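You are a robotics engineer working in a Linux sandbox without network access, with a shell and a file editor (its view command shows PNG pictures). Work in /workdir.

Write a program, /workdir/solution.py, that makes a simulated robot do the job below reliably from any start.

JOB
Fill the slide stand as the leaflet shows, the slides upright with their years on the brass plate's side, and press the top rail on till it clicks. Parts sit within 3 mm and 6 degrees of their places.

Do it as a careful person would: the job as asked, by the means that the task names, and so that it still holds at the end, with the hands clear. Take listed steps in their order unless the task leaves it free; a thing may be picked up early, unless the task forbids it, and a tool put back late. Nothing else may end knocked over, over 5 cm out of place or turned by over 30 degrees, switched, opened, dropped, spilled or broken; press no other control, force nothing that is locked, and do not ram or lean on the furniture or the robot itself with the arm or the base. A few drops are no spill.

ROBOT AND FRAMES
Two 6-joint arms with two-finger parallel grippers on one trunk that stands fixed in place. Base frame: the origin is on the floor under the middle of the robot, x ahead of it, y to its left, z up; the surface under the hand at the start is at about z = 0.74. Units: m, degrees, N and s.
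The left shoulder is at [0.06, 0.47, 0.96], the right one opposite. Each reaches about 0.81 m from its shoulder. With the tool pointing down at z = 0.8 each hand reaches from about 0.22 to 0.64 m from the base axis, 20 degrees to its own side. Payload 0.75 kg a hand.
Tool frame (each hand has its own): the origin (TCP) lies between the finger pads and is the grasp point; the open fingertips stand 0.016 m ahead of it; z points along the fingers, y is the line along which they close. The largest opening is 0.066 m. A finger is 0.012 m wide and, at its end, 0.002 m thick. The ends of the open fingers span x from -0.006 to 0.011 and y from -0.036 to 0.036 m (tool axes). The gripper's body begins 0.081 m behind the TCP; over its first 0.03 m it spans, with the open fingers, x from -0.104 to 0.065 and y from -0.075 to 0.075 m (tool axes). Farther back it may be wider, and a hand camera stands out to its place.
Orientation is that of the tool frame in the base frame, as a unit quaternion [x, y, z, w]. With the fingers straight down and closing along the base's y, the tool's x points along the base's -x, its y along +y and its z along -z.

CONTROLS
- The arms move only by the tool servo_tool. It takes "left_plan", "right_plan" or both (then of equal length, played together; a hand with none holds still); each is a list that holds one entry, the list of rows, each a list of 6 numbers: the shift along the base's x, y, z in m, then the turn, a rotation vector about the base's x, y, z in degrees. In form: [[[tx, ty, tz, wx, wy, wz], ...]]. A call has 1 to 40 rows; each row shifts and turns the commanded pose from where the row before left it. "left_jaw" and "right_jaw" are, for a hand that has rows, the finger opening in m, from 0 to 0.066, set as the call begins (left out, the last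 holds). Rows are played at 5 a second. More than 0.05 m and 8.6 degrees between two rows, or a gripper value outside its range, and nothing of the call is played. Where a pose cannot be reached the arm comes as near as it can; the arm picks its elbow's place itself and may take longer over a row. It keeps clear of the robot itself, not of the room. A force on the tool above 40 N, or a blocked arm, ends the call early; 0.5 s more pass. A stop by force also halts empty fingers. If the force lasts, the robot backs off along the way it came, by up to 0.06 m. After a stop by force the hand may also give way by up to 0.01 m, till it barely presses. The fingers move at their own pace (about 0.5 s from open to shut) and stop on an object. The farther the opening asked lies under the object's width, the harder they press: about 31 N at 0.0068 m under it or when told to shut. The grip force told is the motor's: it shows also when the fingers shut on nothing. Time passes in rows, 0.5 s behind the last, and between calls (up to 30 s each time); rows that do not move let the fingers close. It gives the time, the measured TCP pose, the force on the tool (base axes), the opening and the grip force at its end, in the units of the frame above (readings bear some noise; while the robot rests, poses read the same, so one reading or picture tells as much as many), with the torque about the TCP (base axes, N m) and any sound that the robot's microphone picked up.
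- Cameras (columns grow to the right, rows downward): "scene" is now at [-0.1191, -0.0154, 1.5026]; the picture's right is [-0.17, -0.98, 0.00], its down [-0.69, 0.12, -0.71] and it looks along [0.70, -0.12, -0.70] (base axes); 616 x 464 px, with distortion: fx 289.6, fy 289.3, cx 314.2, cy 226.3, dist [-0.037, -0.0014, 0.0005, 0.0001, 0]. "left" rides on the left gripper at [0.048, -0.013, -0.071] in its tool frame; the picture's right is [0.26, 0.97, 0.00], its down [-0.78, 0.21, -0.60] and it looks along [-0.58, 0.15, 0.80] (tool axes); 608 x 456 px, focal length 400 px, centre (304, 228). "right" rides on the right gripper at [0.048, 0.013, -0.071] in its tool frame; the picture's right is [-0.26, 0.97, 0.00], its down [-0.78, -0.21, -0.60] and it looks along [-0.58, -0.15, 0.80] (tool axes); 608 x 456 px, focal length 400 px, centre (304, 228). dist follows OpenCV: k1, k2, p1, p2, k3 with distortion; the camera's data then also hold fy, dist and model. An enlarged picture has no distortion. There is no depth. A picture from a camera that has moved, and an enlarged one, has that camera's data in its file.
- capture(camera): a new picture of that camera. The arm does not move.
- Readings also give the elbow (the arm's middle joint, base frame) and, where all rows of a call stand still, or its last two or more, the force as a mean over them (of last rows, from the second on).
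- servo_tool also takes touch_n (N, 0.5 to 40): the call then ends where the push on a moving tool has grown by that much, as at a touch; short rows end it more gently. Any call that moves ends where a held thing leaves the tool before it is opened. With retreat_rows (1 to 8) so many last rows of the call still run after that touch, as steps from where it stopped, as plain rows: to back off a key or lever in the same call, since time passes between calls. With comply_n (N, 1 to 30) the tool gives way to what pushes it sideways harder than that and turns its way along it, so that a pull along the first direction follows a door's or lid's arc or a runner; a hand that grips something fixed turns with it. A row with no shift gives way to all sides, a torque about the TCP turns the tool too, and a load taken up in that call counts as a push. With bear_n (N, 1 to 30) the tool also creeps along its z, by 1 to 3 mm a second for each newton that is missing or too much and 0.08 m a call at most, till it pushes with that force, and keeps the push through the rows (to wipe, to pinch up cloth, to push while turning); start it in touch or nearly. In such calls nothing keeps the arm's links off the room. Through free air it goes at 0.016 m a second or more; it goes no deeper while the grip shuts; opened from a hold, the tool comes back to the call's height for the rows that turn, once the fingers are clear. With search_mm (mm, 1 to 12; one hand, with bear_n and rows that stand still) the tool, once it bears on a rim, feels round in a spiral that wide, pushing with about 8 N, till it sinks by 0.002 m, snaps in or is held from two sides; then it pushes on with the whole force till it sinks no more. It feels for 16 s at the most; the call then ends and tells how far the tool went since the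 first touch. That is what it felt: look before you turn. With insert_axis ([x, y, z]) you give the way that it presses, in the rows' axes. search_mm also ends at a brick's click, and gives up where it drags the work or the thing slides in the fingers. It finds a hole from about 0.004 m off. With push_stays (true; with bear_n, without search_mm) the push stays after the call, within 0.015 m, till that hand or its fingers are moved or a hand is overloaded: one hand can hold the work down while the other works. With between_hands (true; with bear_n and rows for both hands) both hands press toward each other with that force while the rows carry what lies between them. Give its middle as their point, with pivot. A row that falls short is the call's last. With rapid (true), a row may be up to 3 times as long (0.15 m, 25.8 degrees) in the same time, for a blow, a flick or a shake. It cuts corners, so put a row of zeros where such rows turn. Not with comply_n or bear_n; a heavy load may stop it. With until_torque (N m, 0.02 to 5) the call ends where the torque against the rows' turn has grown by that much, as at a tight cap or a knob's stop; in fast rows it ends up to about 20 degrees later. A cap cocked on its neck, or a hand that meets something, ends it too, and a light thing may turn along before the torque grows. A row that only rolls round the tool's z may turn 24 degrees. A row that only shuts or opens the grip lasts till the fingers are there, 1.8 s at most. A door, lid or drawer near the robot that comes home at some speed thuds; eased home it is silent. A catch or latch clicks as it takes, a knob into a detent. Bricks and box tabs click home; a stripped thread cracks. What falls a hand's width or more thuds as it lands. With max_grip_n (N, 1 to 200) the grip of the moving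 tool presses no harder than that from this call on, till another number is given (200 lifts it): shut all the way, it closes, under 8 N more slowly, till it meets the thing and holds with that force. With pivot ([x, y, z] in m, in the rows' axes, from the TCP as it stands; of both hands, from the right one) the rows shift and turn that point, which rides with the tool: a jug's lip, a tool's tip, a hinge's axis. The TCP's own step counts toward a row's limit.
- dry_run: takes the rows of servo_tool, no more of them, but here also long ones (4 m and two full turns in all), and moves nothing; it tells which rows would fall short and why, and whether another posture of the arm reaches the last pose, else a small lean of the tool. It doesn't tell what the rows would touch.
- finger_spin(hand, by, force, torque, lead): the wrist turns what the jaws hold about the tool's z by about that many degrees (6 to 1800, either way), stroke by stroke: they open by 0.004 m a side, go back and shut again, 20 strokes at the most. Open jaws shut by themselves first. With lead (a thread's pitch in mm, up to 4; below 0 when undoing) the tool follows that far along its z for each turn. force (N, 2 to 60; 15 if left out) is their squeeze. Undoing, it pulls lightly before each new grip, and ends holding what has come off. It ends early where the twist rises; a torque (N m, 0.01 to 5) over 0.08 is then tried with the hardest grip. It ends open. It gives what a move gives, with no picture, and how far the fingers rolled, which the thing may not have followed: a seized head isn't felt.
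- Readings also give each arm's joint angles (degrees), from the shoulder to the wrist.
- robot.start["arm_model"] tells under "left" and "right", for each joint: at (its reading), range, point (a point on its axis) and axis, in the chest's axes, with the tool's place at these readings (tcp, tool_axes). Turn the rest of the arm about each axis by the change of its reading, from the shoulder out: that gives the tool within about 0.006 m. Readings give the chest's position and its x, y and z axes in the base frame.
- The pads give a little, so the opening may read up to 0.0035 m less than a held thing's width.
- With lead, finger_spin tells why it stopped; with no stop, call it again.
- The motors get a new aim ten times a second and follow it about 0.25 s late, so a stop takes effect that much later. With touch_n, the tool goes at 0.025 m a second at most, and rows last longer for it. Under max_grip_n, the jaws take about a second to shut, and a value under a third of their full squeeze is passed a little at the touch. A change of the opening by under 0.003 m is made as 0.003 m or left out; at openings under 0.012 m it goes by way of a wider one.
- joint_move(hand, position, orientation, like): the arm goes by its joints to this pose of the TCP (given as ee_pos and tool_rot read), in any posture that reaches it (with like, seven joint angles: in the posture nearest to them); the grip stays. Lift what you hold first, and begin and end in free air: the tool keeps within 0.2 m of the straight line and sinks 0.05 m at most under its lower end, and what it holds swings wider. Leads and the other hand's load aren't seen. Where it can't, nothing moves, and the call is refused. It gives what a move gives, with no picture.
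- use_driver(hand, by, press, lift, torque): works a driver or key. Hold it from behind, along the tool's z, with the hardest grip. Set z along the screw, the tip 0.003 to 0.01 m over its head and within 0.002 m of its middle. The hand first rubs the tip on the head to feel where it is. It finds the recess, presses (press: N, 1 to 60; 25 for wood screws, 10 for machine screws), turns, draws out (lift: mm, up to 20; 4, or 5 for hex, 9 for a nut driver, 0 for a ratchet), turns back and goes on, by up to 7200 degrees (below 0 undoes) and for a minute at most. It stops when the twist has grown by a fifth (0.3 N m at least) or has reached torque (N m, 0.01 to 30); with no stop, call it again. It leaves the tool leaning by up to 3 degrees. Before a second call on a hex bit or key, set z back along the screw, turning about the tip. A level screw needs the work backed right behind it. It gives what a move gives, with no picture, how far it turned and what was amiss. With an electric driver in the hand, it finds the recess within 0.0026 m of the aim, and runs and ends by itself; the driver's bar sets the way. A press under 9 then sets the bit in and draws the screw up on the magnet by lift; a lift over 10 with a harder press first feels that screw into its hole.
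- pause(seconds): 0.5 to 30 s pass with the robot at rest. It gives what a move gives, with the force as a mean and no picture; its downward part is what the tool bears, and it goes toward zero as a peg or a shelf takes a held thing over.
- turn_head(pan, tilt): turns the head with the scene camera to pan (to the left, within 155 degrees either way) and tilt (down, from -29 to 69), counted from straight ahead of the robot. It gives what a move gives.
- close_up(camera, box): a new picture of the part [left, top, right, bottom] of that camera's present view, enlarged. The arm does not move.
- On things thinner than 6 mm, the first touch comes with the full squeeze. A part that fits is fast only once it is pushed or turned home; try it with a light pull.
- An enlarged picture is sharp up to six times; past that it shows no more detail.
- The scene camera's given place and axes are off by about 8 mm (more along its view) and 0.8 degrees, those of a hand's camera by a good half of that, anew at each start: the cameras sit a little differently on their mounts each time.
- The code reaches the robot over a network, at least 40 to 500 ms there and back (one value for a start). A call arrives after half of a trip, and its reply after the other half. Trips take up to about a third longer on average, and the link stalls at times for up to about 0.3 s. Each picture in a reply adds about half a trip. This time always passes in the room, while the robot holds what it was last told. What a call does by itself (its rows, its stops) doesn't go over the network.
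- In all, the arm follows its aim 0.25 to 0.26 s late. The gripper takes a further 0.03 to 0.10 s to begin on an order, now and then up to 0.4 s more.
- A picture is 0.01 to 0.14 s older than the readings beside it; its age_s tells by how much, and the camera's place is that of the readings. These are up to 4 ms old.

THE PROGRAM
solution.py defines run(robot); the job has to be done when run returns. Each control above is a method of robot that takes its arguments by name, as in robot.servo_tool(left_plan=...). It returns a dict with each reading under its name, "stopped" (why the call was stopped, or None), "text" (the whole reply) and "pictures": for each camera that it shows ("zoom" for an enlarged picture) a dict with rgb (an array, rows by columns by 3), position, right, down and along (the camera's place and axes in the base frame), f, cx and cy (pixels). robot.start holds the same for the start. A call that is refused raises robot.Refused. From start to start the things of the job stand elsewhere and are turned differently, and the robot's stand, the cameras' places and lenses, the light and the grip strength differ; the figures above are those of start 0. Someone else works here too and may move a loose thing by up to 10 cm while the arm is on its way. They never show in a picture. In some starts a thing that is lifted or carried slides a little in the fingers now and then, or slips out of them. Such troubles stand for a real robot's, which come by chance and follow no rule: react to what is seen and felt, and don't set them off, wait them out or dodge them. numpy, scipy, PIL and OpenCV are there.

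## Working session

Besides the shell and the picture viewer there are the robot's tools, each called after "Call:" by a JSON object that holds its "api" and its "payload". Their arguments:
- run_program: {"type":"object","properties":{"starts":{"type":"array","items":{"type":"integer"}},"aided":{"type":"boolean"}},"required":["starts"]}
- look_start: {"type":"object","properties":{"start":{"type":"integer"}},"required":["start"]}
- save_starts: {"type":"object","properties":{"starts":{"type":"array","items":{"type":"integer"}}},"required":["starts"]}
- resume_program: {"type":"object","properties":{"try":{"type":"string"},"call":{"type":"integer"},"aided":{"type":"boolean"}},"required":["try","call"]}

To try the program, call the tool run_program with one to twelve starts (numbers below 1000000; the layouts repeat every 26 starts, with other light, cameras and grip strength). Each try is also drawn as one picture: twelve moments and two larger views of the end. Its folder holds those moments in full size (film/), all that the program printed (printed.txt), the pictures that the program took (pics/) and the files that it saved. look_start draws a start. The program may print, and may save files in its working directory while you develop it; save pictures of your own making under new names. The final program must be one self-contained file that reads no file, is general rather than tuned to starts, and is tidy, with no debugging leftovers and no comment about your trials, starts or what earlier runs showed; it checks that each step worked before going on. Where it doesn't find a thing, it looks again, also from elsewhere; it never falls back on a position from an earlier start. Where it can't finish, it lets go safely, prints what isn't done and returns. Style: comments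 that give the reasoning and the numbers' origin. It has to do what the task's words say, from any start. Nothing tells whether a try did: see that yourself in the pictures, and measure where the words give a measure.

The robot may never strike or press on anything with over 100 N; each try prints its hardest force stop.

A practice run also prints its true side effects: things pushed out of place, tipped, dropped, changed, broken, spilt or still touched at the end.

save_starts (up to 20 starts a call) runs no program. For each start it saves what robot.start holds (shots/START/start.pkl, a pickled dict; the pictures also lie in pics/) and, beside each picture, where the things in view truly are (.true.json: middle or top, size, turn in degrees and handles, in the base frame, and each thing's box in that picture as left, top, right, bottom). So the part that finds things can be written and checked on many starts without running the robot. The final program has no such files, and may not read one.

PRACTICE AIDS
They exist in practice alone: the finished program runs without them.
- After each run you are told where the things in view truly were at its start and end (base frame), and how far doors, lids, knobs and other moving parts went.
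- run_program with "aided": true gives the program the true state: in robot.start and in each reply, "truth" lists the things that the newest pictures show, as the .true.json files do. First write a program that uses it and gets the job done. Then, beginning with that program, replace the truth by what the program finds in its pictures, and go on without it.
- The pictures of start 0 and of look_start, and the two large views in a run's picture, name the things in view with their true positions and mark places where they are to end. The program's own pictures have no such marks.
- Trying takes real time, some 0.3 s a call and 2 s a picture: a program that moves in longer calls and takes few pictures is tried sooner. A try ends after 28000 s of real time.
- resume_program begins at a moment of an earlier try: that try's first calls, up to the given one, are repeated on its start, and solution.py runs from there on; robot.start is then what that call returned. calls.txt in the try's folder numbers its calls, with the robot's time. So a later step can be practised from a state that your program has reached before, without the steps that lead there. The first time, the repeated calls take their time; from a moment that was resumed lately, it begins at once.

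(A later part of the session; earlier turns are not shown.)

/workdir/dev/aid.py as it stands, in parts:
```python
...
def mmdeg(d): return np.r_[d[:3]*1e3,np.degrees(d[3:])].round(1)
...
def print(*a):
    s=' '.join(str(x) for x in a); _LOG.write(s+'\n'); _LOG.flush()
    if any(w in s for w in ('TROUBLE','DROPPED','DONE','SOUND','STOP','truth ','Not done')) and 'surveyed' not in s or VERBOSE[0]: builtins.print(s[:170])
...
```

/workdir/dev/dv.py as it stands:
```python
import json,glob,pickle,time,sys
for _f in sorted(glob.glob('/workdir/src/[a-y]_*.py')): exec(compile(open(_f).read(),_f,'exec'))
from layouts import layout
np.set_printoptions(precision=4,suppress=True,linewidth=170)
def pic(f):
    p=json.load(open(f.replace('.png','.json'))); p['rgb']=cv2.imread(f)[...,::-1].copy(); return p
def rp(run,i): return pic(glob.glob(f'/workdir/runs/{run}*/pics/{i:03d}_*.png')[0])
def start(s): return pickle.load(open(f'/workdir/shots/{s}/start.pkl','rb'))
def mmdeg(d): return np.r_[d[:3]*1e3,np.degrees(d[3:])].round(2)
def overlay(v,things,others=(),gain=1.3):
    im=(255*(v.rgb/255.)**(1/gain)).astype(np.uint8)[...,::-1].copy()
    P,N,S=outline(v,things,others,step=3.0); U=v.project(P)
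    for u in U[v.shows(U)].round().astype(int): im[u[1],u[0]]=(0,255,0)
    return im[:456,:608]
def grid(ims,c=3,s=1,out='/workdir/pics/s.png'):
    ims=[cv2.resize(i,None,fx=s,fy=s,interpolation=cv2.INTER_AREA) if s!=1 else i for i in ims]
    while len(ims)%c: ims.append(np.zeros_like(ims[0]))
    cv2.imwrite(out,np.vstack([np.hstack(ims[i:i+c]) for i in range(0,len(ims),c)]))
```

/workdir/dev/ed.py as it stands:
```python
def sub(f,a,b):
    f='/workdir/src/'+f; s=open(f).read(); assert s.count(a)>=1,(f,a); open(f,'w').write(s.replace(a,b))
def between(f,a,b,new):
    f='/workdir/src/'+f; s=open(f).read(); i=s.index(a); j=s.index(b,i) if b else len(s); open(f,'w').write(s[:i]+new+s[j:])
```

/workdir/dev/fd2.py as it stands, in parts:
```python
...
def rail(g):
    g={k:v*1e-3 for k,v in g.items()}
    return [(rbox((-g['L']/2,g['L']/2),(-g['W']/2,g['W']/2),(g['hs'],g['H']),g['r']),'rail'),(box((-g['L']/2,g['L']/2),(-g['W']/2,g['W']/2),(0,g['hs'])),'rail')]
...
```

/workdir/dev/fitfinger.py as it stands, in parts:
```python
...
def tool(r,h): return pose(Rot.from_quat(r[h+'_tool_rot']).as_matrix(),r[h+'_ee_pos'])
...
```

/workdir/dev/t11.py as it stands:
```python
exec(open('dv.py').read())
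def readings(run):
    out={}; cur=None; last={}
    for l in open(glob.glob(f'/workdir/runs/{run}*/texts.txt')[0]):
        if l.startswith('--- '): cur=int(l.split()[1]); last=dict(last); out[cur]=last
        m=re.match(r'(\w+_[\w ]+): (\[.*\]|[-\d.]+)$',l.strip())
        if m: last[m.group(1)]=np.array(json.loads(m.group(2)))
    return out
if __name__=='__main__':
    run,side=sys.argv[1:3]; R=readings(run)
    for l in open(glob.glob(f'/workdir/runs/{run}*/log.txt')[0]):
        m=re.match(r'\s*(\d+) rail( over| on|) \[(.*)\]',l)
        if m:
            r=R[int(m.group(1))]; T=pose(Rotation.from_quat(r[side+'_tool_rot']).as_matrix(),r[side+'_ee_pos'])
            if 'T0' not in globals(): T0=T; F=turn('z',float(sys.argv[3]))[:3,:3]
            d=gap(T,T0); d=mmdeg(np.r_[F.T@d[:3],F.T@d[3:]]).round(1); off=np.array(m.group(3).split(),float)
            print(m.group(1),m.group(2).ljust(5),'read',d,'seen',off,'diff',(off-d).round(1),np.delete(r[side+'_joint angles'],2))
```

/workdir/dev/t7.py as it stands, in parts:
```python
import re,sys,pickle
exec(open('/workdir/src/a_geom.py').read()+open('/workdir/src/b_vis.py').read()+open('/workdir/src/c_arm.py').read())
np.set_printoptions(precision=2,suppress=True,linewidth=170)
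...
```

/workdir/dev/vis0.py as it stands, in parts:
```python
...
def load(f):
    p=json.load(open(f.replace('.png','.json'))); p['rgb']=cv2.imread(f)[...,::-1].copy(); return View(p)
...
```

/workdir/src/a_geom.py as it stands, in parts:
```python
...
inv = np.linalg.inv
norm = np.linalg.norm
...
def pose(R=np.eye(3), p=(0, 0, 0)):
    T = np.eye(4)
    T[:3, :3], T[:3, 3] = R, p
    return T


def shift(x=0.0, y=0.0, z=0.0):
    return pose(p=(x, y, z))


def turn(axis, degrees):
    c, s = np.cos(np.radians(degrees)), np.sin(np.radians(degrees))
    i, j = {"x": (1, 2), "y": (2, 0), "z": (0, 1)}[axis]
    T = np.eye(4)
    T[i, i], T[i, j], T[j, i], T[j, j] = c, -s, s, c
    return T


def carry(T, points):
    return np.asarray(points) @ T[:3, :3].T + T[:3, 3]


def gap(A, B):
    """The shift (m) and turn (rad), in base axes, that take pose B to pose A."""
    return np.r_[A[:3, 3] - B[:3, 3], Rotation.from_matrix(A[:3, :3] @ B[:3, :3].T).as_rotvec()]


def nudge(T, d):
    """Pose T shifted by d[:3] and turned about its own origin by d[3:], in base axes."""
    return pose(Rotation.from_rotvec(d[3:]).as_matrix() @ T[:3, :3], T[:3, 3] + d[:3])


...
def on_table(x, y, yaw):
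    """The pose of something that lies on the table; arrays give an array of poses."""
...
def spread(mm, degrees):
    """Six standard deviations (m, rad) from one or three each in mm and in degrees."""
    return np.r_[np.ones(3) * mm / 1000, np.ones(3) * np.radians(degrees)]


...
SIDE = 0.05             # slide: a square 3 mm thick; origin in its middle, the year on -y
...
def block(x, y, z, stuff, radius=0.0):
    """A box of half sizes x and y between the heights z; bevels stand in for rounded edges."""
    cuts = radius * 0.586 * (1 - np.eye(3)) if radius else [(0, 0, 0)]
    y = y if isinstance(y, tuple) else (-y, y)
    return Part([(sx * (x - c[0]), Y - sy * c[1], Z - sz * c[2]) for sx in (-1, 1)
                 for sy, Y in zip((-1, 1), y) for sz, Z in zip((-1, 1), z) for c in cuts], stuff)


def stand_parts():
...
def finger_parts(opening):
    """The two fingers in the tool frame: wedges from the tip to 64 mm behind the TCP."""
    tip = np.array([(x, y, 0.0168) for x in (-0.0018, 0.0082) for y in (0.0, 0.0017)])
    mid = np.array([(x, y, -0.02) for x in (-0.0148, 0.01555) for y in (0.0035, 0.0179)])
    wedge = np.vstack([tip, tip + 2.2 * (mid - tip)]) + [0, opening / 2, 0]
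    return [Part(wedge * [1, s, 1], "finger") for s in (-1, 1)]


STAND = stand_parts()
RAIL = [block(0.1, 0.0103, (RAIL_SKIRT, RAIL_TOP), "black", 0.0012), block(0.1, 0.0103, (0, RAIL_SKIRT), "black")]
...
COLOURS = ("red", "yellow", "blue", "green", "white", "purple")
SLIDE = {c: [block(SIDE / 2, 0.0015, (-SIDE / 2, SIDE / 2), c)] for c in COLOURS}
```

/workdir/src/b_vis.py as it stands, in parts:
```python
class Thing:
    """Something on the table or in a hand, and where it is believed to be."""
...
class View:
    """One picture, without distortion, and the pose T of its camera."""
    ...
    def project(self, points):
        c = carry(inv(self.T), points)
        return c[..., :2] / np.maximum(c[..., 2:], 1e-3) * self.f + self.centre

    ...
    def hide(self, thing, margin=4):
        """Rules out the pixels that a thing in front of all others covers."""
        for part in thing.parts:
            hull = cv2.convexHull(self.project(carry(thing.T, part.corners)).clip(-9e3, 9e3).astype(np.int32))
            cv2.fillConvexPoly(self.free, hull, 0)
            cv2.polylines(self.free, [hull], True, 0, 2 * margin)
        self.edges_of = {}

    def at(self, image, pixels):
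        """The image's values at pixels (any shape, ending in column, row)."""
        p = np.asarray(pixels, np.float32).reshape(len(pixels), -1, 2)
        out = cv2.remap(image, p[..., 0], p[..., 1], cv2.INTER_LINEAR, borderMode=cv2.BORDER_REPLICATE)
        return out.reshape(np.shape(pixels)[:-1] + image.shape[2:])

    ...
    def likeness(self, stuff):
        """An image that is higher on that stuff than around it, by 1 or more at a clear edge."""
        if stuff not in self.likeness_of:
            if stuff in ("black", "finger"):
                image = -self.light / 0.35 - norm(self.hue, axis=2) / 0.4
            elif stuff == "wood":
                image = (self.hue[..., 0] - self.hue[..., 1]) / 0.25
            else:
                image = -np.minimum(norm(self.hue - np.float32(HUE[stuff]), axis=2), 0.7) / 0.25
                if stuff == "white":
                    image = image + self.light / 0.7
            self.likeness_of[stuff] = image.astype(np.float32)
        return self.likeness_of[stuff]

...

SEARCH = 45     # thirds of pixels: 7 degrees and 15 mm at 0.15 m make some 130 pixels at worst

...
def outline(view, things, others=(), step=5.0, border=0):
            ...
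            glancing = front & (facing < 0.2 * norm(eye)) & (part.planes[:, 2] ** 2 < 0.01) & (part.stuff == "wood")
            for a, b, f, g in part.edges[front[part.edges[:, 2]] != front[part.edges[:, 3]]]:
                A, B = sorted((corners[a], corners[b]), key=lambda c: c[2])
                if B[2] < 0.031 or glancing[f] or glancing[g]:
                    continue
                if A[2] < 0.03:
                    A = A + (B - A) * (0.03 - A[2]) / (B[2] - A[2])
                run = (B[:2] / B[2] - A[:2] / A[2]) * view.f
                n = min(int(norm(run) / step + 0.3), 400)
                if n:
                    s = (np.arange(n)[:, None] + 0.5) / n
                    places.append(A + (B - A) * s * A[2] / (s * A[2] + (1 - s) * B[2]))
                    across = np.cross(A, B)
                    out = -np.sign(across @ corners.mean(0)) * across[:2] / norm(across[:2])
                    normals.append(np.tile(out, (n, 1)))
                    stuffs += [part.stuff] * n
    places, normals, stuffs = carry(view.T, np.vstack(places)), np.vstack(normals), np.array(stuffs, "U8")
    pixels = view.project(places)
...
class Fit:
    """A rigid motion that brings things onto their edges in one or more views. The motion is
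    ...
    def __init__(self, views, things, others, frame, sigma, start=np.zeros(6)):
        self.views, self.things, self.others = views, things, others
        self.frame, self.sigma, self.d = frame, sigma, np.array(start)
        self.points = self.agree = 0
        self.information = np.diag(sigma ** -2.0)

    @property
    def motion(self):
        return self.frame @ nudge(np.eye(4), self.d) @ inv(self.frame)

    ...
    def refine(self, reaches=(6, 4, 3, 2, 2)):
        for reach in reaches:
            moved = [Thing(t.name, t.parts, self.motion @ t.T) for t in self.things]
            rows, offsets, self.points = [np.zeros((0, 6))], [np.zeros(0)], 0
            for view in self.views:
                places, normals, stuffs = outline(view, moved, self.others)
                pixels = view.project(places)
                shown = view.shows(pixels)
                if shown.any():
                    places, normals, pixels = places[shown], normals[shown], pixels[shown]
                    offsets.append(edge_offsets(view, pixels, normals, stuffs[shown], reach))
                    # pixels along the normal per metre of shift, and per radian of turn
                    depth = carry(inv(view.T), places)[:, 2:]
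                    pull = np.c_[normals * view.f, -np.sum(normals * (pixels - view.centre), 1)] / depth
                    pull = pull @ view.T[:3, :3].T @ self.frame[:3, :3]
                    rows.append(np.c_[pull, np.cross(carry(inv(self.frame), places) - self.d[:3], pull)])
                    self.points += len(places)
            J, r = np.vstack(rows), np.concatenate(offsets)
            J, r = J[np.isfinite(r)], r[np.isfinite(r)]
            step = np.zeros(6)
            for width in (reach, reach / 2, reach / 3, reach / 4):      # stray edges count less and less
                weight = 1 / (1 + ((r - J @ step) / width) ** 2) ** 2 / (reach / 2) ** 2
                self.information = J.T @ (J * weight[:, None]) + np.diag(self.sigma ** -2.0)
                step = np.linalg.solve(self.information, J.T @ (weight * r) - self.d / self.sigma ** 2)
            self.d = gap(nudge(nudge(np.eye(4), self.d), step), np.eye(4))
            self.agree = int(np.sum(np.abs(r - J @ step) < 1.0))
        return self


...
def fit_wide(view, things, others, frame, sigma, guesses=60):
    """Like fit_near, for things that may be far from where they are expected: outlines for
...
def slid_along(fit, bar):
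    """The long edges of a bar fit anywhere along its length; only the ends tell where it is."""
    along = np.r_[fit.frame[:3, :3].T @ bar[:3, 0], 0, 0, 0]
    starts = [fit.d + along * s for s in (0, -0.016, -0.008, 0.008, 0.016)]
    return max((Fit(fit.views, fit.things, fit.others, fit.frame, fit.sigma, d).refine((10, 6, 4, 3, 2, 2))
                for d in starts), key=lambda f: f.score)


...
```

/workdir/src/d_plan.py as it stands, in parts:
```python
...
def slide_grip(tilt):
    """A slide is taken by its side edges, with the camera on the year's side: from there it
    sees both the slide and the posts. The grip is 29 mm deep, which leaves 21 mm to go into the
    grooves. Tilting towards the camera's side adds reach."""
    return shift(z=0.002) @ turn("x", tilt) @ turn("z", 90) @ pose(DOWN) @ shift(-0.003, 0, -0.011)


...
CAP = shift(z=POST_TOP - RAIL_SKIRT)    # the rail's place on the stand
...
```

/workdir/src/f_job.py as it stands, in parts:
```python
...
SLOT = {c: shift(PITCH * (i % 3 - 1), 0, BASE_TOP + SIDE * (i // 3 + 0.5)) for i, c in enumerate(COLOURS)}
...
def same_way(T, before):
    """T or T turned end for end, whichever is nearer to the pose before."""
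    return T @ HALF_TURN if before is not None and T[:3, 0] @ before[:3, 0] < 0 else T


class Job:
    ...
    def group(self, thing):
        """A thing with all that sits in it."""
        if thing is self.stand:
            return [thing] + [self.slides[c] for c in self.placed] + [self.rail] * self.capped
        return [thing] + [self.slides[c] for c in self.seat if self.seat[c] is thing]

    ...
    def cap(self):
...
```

View /workdir/pics/s.png

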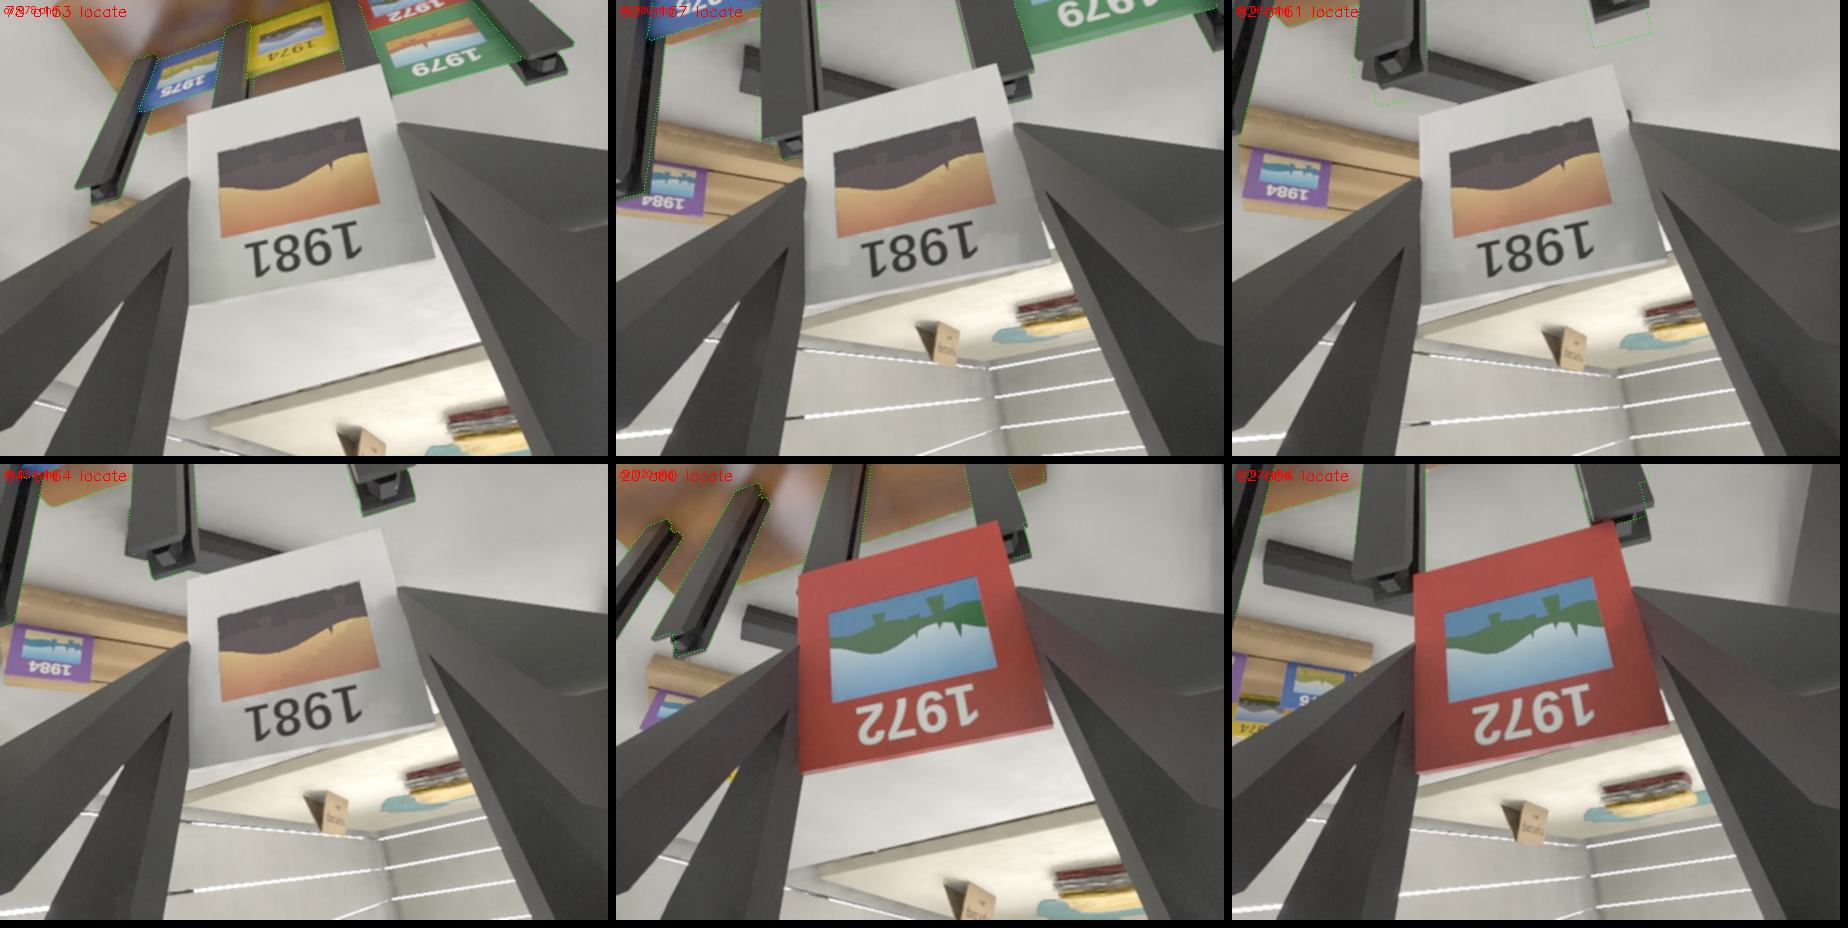

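```bash
cd /workdir/dev; cat > rp.py <<'E'
exec(open('/workdir/dev/t11.py').read().split("if __name__")[0])
import os
class Run:
    def __init__(s,name):
        s.dir=glob.glob(f'/workdir/runs/{name}')[0]; s.name=name
        caps=[int(l.split()[0]) for l in open(s.dir+'/calls.txt') if 'capture' in l or 'close_up' in l]
        fs=sorted(f for f in glob.glob(s.dir+'/pics/*.png') if not os.path.basename(f).startswith('000_'))
        fs=sorted(fs,key=lambda f:int(os.path.basename(f).split('_')[0]))
        s.pics=dict(zip(caps,fs)); s.ok=len(caps)==len(fs); s.log=open(s.dir+'/log.txt').read().split('\n'); s.R=readings(name)
        s.states={int(f.split('_')[-1][:-4]):f for f in glob.glob(s.dir+'/state_*.pkl')}
    def state(s,call):
        ks=[k for k in s.states if k<=call]; return pickle.load(open(s.states[max(ks) if ks else min(s.states)],'rb'))
    def read(s,call,side):
        r=s.R[call]; return pose(Rotation.from_quat(r[side+'_tool_rot']).as_matrix(),r[side+'_ee_pos'])
    def view(s,call):
        f=s.pics[call]; side=f.split('_')[-1][:-4]; a=[a for a in s.state(call)['arms'] if a['side']==side][0]
        T=s.read(call,side); v=View(pic(f),a['cast'],T@a['mount']); v.hide(Thing('f',finger_parts(float(s.R[call][side+'_width'])),T)); v.tool=T; v.side=side; v.mount=a['mount']
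        return v
    def surveyed(s,call,name):
        l=[l for l in s.log if 'surveyed' in l and int(l.split()[0])<=call][-1].split('|')[0]
        return [on_table(*map(float,m[0].split()),float(m[1])) for m in re.findall(name+r' \[(.*?)\] (-?\d+)',l)]
def runs(*pats): return [r for r in (Run(os.path.basename(d)) for p in pats for d in sorted(glob.glob(f'/workdir/runs/{p}_start*')) if glob.glob(d+'/state_*')) if r.ok]
E
cat > t14.py <<'E'
exec(open('rp.py').read())
Rs=runs('018','019'); print(len(Rs))
D={'first':[],'second':[]}
for r in Rs:
    for l in r.log:
        m=re.search(r'locate (stand|holder) ([\d.]+)/(\d+) \[(.*)\]',l)
        if m and float(m.group(2))>0.8 and int(m.group(3))>150:
            d=np.array(m.group(4).split(),float)
            if norm(d[3:])>1.5: D['first'].append(d)
d=np.array(D['first']); print(len(d)); print(d.std(0)); print(np.corrcoef(d.T).round(2)); print(np.abs(d).max(0))
# rectified faces of held slides
ims=[]
for r in Rs[:16:2]:
    seen=set()
    for l in r.log:
        m=re.match(r'\s*(\d+) ov\d+ held (\w+) ([\d.]+)',l)
        if m and float(m.group(3))>0.95 and m.group(2) not in seen and len(ims)<18 and (m.group(2)=='white' or len(seen)<2):
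            c=m.group(2); v=r.view(int(m.group(1)))
            f=max((fit_wide(v,[Thing(c,SLIDE[c],v.tool@inv(slide_grip(t)))],[],v.tool@inv(slide_grip(t)),spread(3,4),20) for t in (0,20,35)),key=lambda f:f.score)
            if f.share<0.9: continue
            seen.add(c); T=f.motion@f.things[0].T; g=np.linspace(-0.028,0.028,281)
            P=np.stack(np.meshgrid(g,[-0.0015],g[::-1],indexing='ij'),-1)[:,0].transpose(1,0,2)
            im=v.at(v.rgb,v.project(carry(T,P))); 
            L=im.astype(float); gx=norm(np.diff(L[95:185],axis=1),axis=2).mean(0); gz=norm(np.diff(L[:,70:210],axis=0),axis=2); gz=np.median(gz,1)
            pk=lambda a,lo,hi:(lo+a[lo:hi].argmax()+0.5)*0.2-28
            print(r.name,c,round(f.share,2),'x',round(pk(gx,35,75),1),round(pk(gx,205,245),1),'z',round(-pk(gz,72,105),1),round(-pk(gz,180,235),1))
            ims.append(im.astype(np.uint8)[...,::-1])
grid(ims,6)
E
python3 t14.py
```

```text
16
75
[5.086  7.4282 3.1909 2.0436 2.1533 2.3464]
[[ 1.   -0.24  0.28 -0.02  0.03  0.33]
 [-0.24  1.   -0.26 -0.12 -0.25 -0.44]
 [ 0.28 -0.26  1.    0.3   0.12  0.31]
 [-0.02 -0.12  0.3   1.    0.01  0.11]
 [ 0.03 -0.25  0.12  0.01  1.    0.36]
 [ 0.33 -0.44  0.31  0.11  0.36  1.  ]]
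[17.3 27.5  8.1  6.6  6.1  7.4]
018_start101 red 1.0 x -17.5 17.3 z 13.3 -10.7
018_start101 blue 1.0 x -17.3 17.5 z 11.5 -11.1
018_start101 white 0.99 x -17.3 17.1 z 11.3 -11.3
018_start103 red 1.0 x -17.5 17.1 z 13.3 -10.7
018_start103 yellow 0.98 x -17.3 17.3 z 13.1 -10.5
018_start103 white 0.96 x -17.3 16.7 z 12.5 -9.1
018_start105 red 0.98 x -17.5 17.1 z 13.3 -10.1
018_start105 blue 0.99 x -17.1 17.5 z 11.5 -10.7
018_start12 red 0.97 x -17.5 17.3 z 13.5 -11.1
018_start12 blue 1.0 x -17.3 17.5 z 11.5 -11.1
018_start12 white 1.0 x -17.3 17.5 z 13.3 -11.3
019_start106 blue 1.0 x -17.3 17.5 z 11.5 -10.9
019_start106 purple 1.0 x -17.3 17.5 z 13.5 -10.9
019_start108 red 0.97 x -17.5 17.1 z 12.1 -10.9
019_start108 yellow 0.96 x -17.3 17.5 z 13.1 -10.5
019_start108 white 1.0 x -17.5 17.3 z 11.3 -11.3
019_start110 red 0.98 x -17.5 17.1 z 12.1 -10.9
019_start110 yellow 0.97 x -17.1 17.3 z 13.5 -10.3
```

View /workdir/pics/s.png

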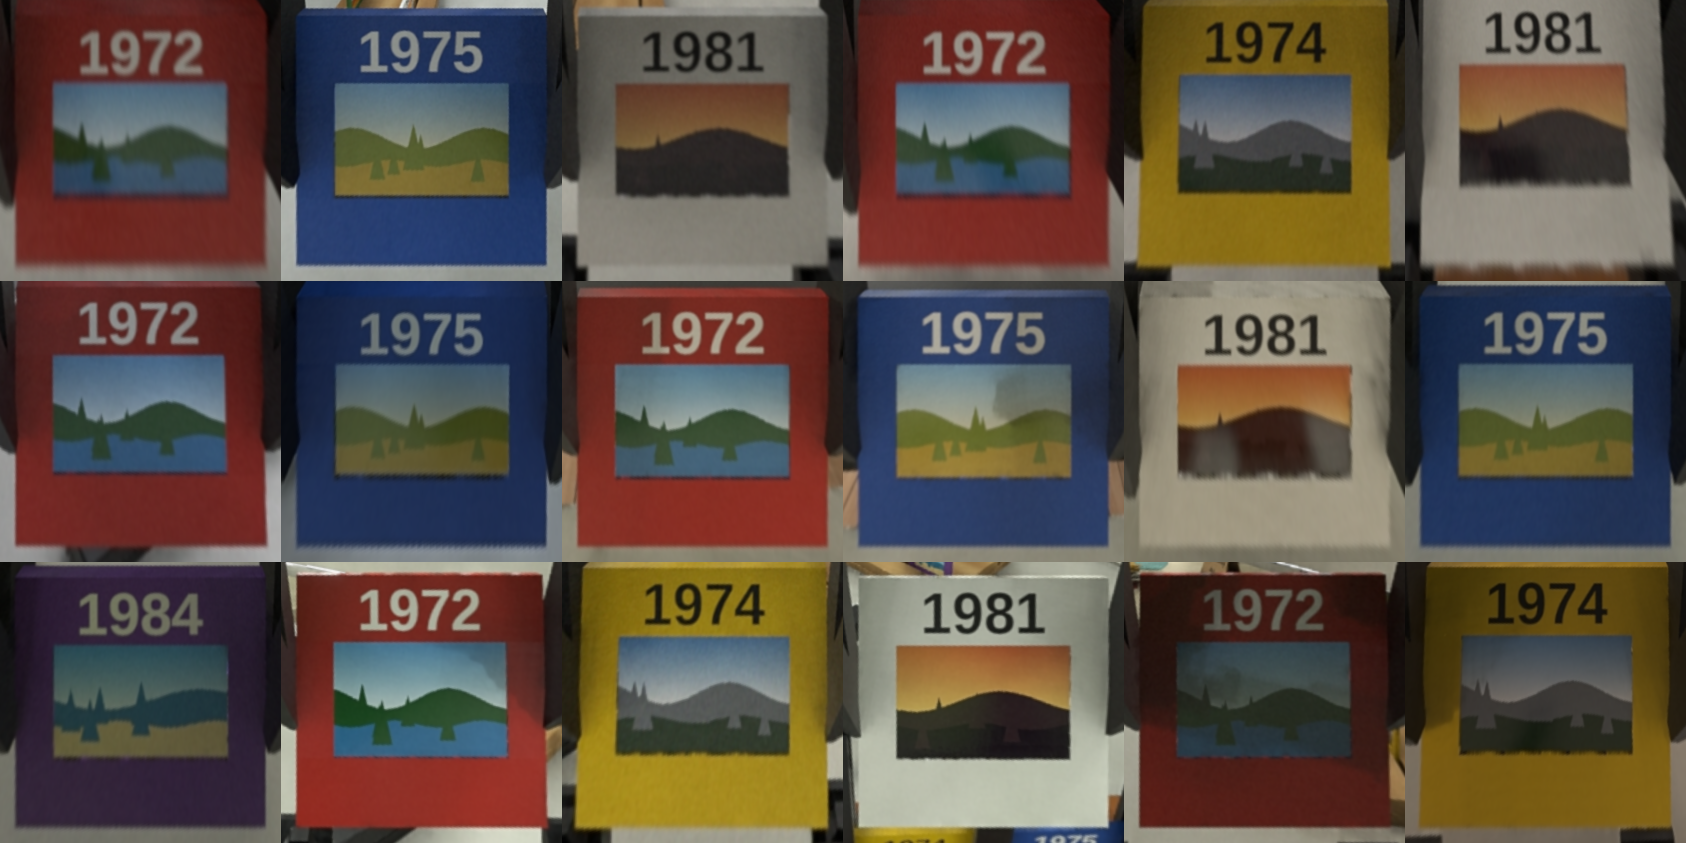

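```bash
cd /workdir/dev; cat > t15.py <<'E'
exec(open('rp.py').read())
Rs=runs('018','019'); ims=[]; cases=[]
for r in Rs:
    for l in r.log:
        m=re.match(r'\s*(\d+) ov\d+ locate rail ([\d.]+)',l)
        if m: cases.append((r,int(m.group(1))))
print(len(cases))
for r,c in cases[1::2][:30]:
    v=r.view(c); span=161
    shade=cv2.morphologyEx(v.light,cv2.MORPH_CLOSE,np.ones((span,span)))-v.light
    im=cv2.applyColorMap((np.clip(shade/1.2,0,1)*255).astype(np.uint8),cv2.COLORMAP_JET); cv2.putText(im,f'{r.name[2:]} {c}',(5,440),0,1,(255,255,255),2); ims.append(im)
grid(ims,6,0.5)
E
python3 t15.py
```

```text
78
```

View /workdir/pics/s.png

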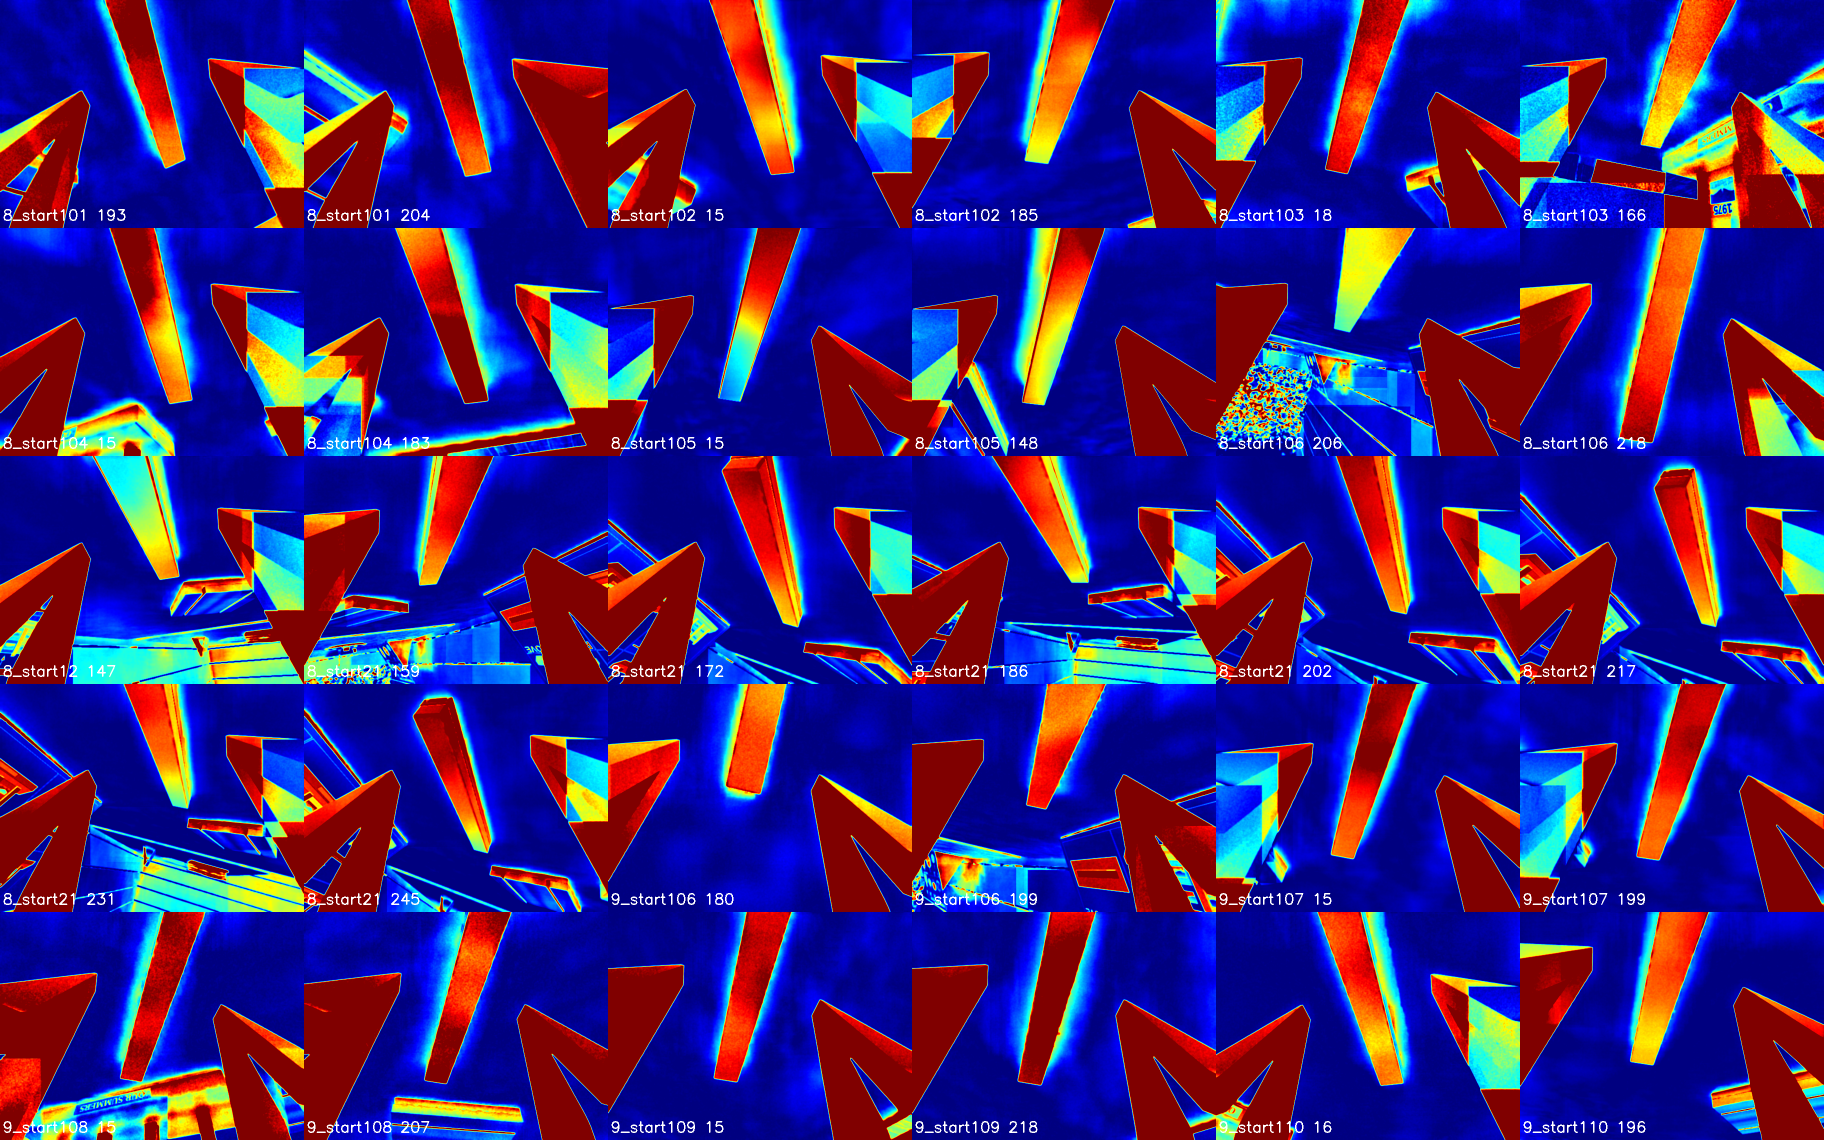

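```bash
cd /workdir/dev; cat > p.py <<'E'
from ed import *
sub('a_geom.py','''STAND = stand_parts()''','''def slide_parts(colour):
    """The frame, and on each face the 35 x 23 mm picture, whose rim shows on any background."""
    return [block(SIDE / 2, 0.0015, (-SIDE / 2, SIDE / 2), colour)] + [
        block(0.0174, y, (-0.0113, 0.0114), "not " + colour) for y in ((-0.0016, -0.0015), (0.0015, 0.0016))]


STAND = stand_parts()''')
sub('a_geom.py','''SLIDE = {c: [block(SIDE / 2, 0.0015, (-SIDE / 2, SIDE / 2), c)] for c in COLOURS}''','''SLIDE = {c: slide_parts(c) for c in COLOURS}''')
sub('b_vis.py','"U8"','"U10"')
sub('b_vis.py','''            elif stuff == "wood":
''','''            elif stuff.startswith("not "):
                image = -self.likeness(stuff[4:])
            elif stuff == "wood":
''')
E
python3 p.py
cat > t16.py <<'E'
exec(open('rp.py').read())
import multiprocessing as mp
def seqs(r):
    out=[]; calls=[]
    for l in r.log:
        m=re.match(r'\s*(\d+) ov\d+ locate stand',l)
        if m: calls.append(int(m.group(1)))
        m=re.match(r'\s*(\d+) rail( over| on|) \[(.*)\]',l)
        if m: out.append((calls[-2:],m.group(2),np.array(m.group(3).split(),float)))
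    return out
def prep(a):
    name,(calls,kind,off)=a; r=Run(name); S=r.state(calls[0])['stand']; T=r.surveyed(calls[0],'stand')[0]
    if norm(gap(T,S)[:3])<0.004: T=S
    T=same_way(T,S); grp=[Thing('stand',STAND,T)]+[Thing(c,SLIDE[c],T@SLOT[c]) for c in COLOURS]
    Ts=[]
    for c in calls:
        v=r.view(c); f=fit_wide(v,grp,[Thing('rail',RAIL,T@shift(z=0.012)@CAP)],v.tool,spread(9,3),100); Ts.append((inv(f.motion)@v.T,f.share))
    side='left' if v.side=='right' else 'right'
    return name,calls,kind,off,T,Ts,r.read(calls[1],side)
if __name__=='__main__':
    jobs=[(r.name,s) for r in runs('018','019') for s in seqs(r)]
    with mp.Pool(os.cpu_count()) as p: out=p.map(prep,jobs)
    pickle.dump(out,open('railset.pkl','wb')); print(len(out),os.cpu_count(),np.round(sorted(s for o in out for _,s in o[5])[:12],2))
E
OMP_NUM_THREADS=1 OPENBLAS_NUM_THREADS=1 python3 t16.py
```

```text
93 2 [0.   0.   0.   0.   0.   0.   0.01 0.02 0.02 0.08 0.13 0.13]
```

```bash
cd /workdir/dev; cat > p.py <<'E'
from ed import *
sub('b_vis.py','''                n = min(int(norm(run) / step + 0.3), 400)
''','''                # A long edge errs alike all along, so its points must not outvote those of short ones.
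                n = min(int(norm(run) / step / np.clip((norm(B - A) / 0.05) ** POWER, LO, HI) + 0.3), 400)
''')
sub('b_vis.py','''            step = np.zeros(6)
            for width in (reach, reach / 2, reach / 3, reach / 4):      # stray edges count less and less
                weight = 1 / (1 + ((r - J @ step) / width) ** 2) ** 2 / (reach / 2) ** 2
                self.information = J.T @ (J * weight[:, None]) + np.diag(self.sigma ** -2.0)
                step = np.linalg.solve(self.information, J.T @ (weight * r) - self.d / self.sigma ** 2)
            self.d = gap(nudge(nudge(np.eye(4), self.d), step), np.eye(4))
''','''            # A seventh unknown: blur and bloom move all edges in or out by up to half a pixel.
            J, step, stiff = np.c_[J, np.ones(len(J))], np.zeros(7), np.r_[self.sigma, BLOOM] ** -2.0
            for width in (reach, reach / 2, reach / 3, reach / 4):      # stray edges count less and less
                weight = 1 / (1 + ((r - J @ step) / width) ** 2) ** 2 / (reach / 2) ** 2
                step = np.linalg.solve(J.T @ (J * weight[:, None]) + np.diag(stiff),
                                       J.T @ (weight * r) - stiff * np.r_[self.d, 0])
            self.d = gap(nudge(nudge(np.eye(4), self.d), step[:6]), np.eye(4)); self.bloom=step[6]
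''')
sub('b_vis.py','''        self.information = np.diag(sigma ** -2.0)
''','')
sub('b_vis.py','''SEARCH = 45''','''POWER,LO,HI,BLOOM=0,1,1,0.001
SEARCH = 45''')
E
python3 p.py; grep -n information ../src/*.py
cat > t17.py <<'E'
exec(open('rp.py').read())
import multiprocessing as mp, collections
S=[o for o in pickle.load(open('railset.pkl','rb')) if min(s for _,s in o[5])>0.65 and o[2]!=' on']
RUN={}
def one(a):
    global POWER,LO,HI,BLOOM
    k,(POWER,LO,HI,BLOOM)=a; name,calls,kind,off,T,Ts,read=S[k]
    r=RUN.get(name) or RUN.setdefault(name,Run(name)); grp=[Thing('stand',STAND,T)]+[Thing(c,SLIDE[c],T@SLOT[c]) for c in COLOURS]
    views=[]; cap=T@CAP; R0=cap@turn('z',FLIP[name])@nudge(np.eye(4),np.r_[off[:3]/1e3,np.radians(off[3:])])
    for c,(V,_) in zip(calls,Ts):
        v=r.view(c); v.T=V; f=Fit([v],grp,[],V@inv(v.mount),spread(3,1.5)).refine((4,3,2,2)); v.T=inv(f.motion)@V; views.append(v)
    rail=Thing('rail',RAIL,nudge(R0,np.random.default_rng(k).normal(size=6)*spread(2,1))); sigma=spread([9,6,6],3)
    fit=max((Fit(views,[rail],grp,rail.T,sigma,fit_wide(v,[rail],grp,rail.T,sigma,20).d).refine((10,6,4,3)) for v in views),key=lambda f:f.score)
    fit=slid_along(fit,rail.T); R=fit.motion@rail.T
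    d=gap(R,read); return name,mmdeg(np.r_[cap[:3,:3].T@d[:3],cap[:3,:3].T@d[3:]*0]),fit.share,fit.bloom,f.bloom,f.share,calls,mmdeg(gap(inv(same_way(cap,R))@R,np.eye(4)))
FLIP={}
for name in {o[0] for o in S}:
    o=[o for o in S if o[0]==name][0]; r=Run(name); v=r.view(o[1][0]); v.T=o[5][0][0]; off=o[3]
    FLIP[name]=max((0,180),key=lambda y:(lambda T:Fit([v],[Thing('r',RAIL,T)],[],T,spread(.3,.2)).refine((3,2)).agree)(o[4]@CAP@turn('z',y)@nudge(np.eye(4),np.r_[off[:3]/1e3,np.radians(off[3:])])))
if __name__=='__main__':
  for V in eval(sys.argv[1]):
    t0=time.time()
    with mp.Pool(2) as p: out=p.map(one,[(k,V) for k in range(len(S))])
    by=collections.defaultdict(list)
    for o in out: by[o[0]].append(o[1][:3])
    res=np.vstack([np.array(v)-np.median(v,0) for v in by.values() if len(v)>1])
    print(V,'rms',np.sqrt((res**2).mean(0)).round(2),'111:',np.std(by['019_start111'],0).round(2),'max',np.abs(res).max(0).round(1),'share',np.percentile([o[2] for o in out],(0,10,50)).round(2),'bloom',np.percentile([o[3] for o in out],(10,50,90)).round(2),np.percentile([o[4] for o in out],(10,50,90)).round(2),'stand',np.percentile([o[5] for o in out],(10,50)).round(2),round(time.time()-t0))
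    pickle.dump(out,open('t17.pkl','wb'))
E
export OMP_NUM_THREADS=1 OPENBLAS_NUM_THREADS=1; python3 t17.py "[(0,1,1,0.001),(0,1,1,0.5),(0.5,0.5,2,0.5),(0.75,0.4,3,0.5),(0.75,0.4,3,0.001)]"
```

```text
(0, 1, 1, 0.001) rms [2.81 4.95 2.29] 111: [3.6  4.2  2.26] max [ 9.4 24.5 10.4] share [0.59 0.71 0.81] bloom [-0. -0.  0.] [-0. -0. -0.] stand [0.84 0.88] 53
(0, 1, 1, 0.5) rms [2.99 4.95 2.34] 111: [3.84 4.3  2.32] max [10.4 24.2 10.3] share [0.6  0.71 0.81] bloom [-0.27 -0.06  0.24] [-0.14 -0.1  -0.04] stand [0.84 0.88] 62
(0.5, 0.5, 2, 0.5) rms [2.63 4.38 2.05] 111: [3.43 4.16 2.12] max [ 9.  22.4  9.3] share [0.68 0.69 0.8 ] bloom [-0.23 -0.06  0.15] [-0.13 -0.09 -0.02] stand [0.79 0.86] 61
(0.75, 0.4, 3, 0.5) rms [2.01 3.68 1.94] 111: [2.4  2.41 1.89] max [ 9.2 22.8  9.3] share [0.65 0.69 0.78] bloom [-0.21 -0.07  0.08] [-0.13 -0.08  0.  ] stand [0.75 0.86] 53
(0.75, 0.4, 3, 0.001) rms [1.95 3.87 2.02] 111: [2.31 2.92 2.06] max [ 7.4 22.9  9.3] share [0.64 0.68 0.78] bloom [-0. -0.  0.] [-0. -0.  0.] stand [0.76 0.86] 51
```

```bash
cd /workdir/dev; cat > t18.py <<'E'
exec(open('rp.py').read())
out=pickle.load(open('t17.pkl','rb')); last=None
for o in out:
    if o[0]!=last: print(); print(o[0],end=' '); last=o[0]
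    print(o[6][0],o[1][:3].round(0).astype(int),end=' ')
ims=[]
for n,c in (('018_start21',172),('018_start21',217),('018_start21',245),('019_start21',239)):
    v=pic(Run(n).pics[c])['rgb']; x=330 if n!='018_start21' else 200
    ims.append(cv2.resize((255*(v[:150,x-100:x+100,::-1]/255.)**0.6).astype(np.uint8),None,fx=4,fy=4,interpolation=cv2.INTER_CUBIC))
grid(ims,2)
E
python3 t18.py
```

```text
018_start101 211 [-28 -11 -18] 216 [-28 -12 -17] 222 [-28 -11 -18] 
018_start102 192 [ -3   3 -19] 199 [ -3   4 -19] 
018_start104 219 [  8 -15 -18] 
018_start106 268 [  2  -2 -19] 274 [  1   2 -19] 279 [  1   3 -19] 289 [  3  -1 -17] 
019_start106 210 [-15  12 -21] 214 [-11   9 -19] 
019_start107 209 [ -8  14 -18] 215 [ -9  13 -19] 
019_start108 218 [-24  28 -33] 223 [-16   8 -21] 230 [-16   4 -24] 237 [-17   5 -23] 241 [-17   5 -24] 
019_start109 230 [ 15   8 -19] 236 [ 15   7 -21] 
019_start110 206 [-12   1 -22] 210 [-14  -1 -22] 
019_start111 212 [  4   8 -26] 216 [  3  10 -25] 221 [  4   8 -27] 231 [ -4  19 -23] 237 [  6   6 -28] 242 [  3   9 -27] 248 [  4   8 -27] 259 [  4   8 -26] 265 [  4  10 -27] 291 [  4  10 -28] 296 [  3  10 -28] 302 [  4   8 -29] 308 [  4   8 -29] 314 [  4   8 -29] 318 [  5   9 -29] 324 [  3  10 -29] 335 [  4   8 -28] 340 [  8   4 -32] 345 [  4   9 -29] 351 [  4   9 -29] 361 [ 11   1 -34] 367 [  3  11 -28] 373 [  3   9 -29] 384 [  4   9 -28] 391 [  4  10 -28] 396 [  4   8 -29] 
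019_start112 241 [-20  -4 -20] 245 [-20  -1 -20] 251 [-20   1 -23] 256 [-20  -1 -22] 261 [-20  -1 -21] 
```

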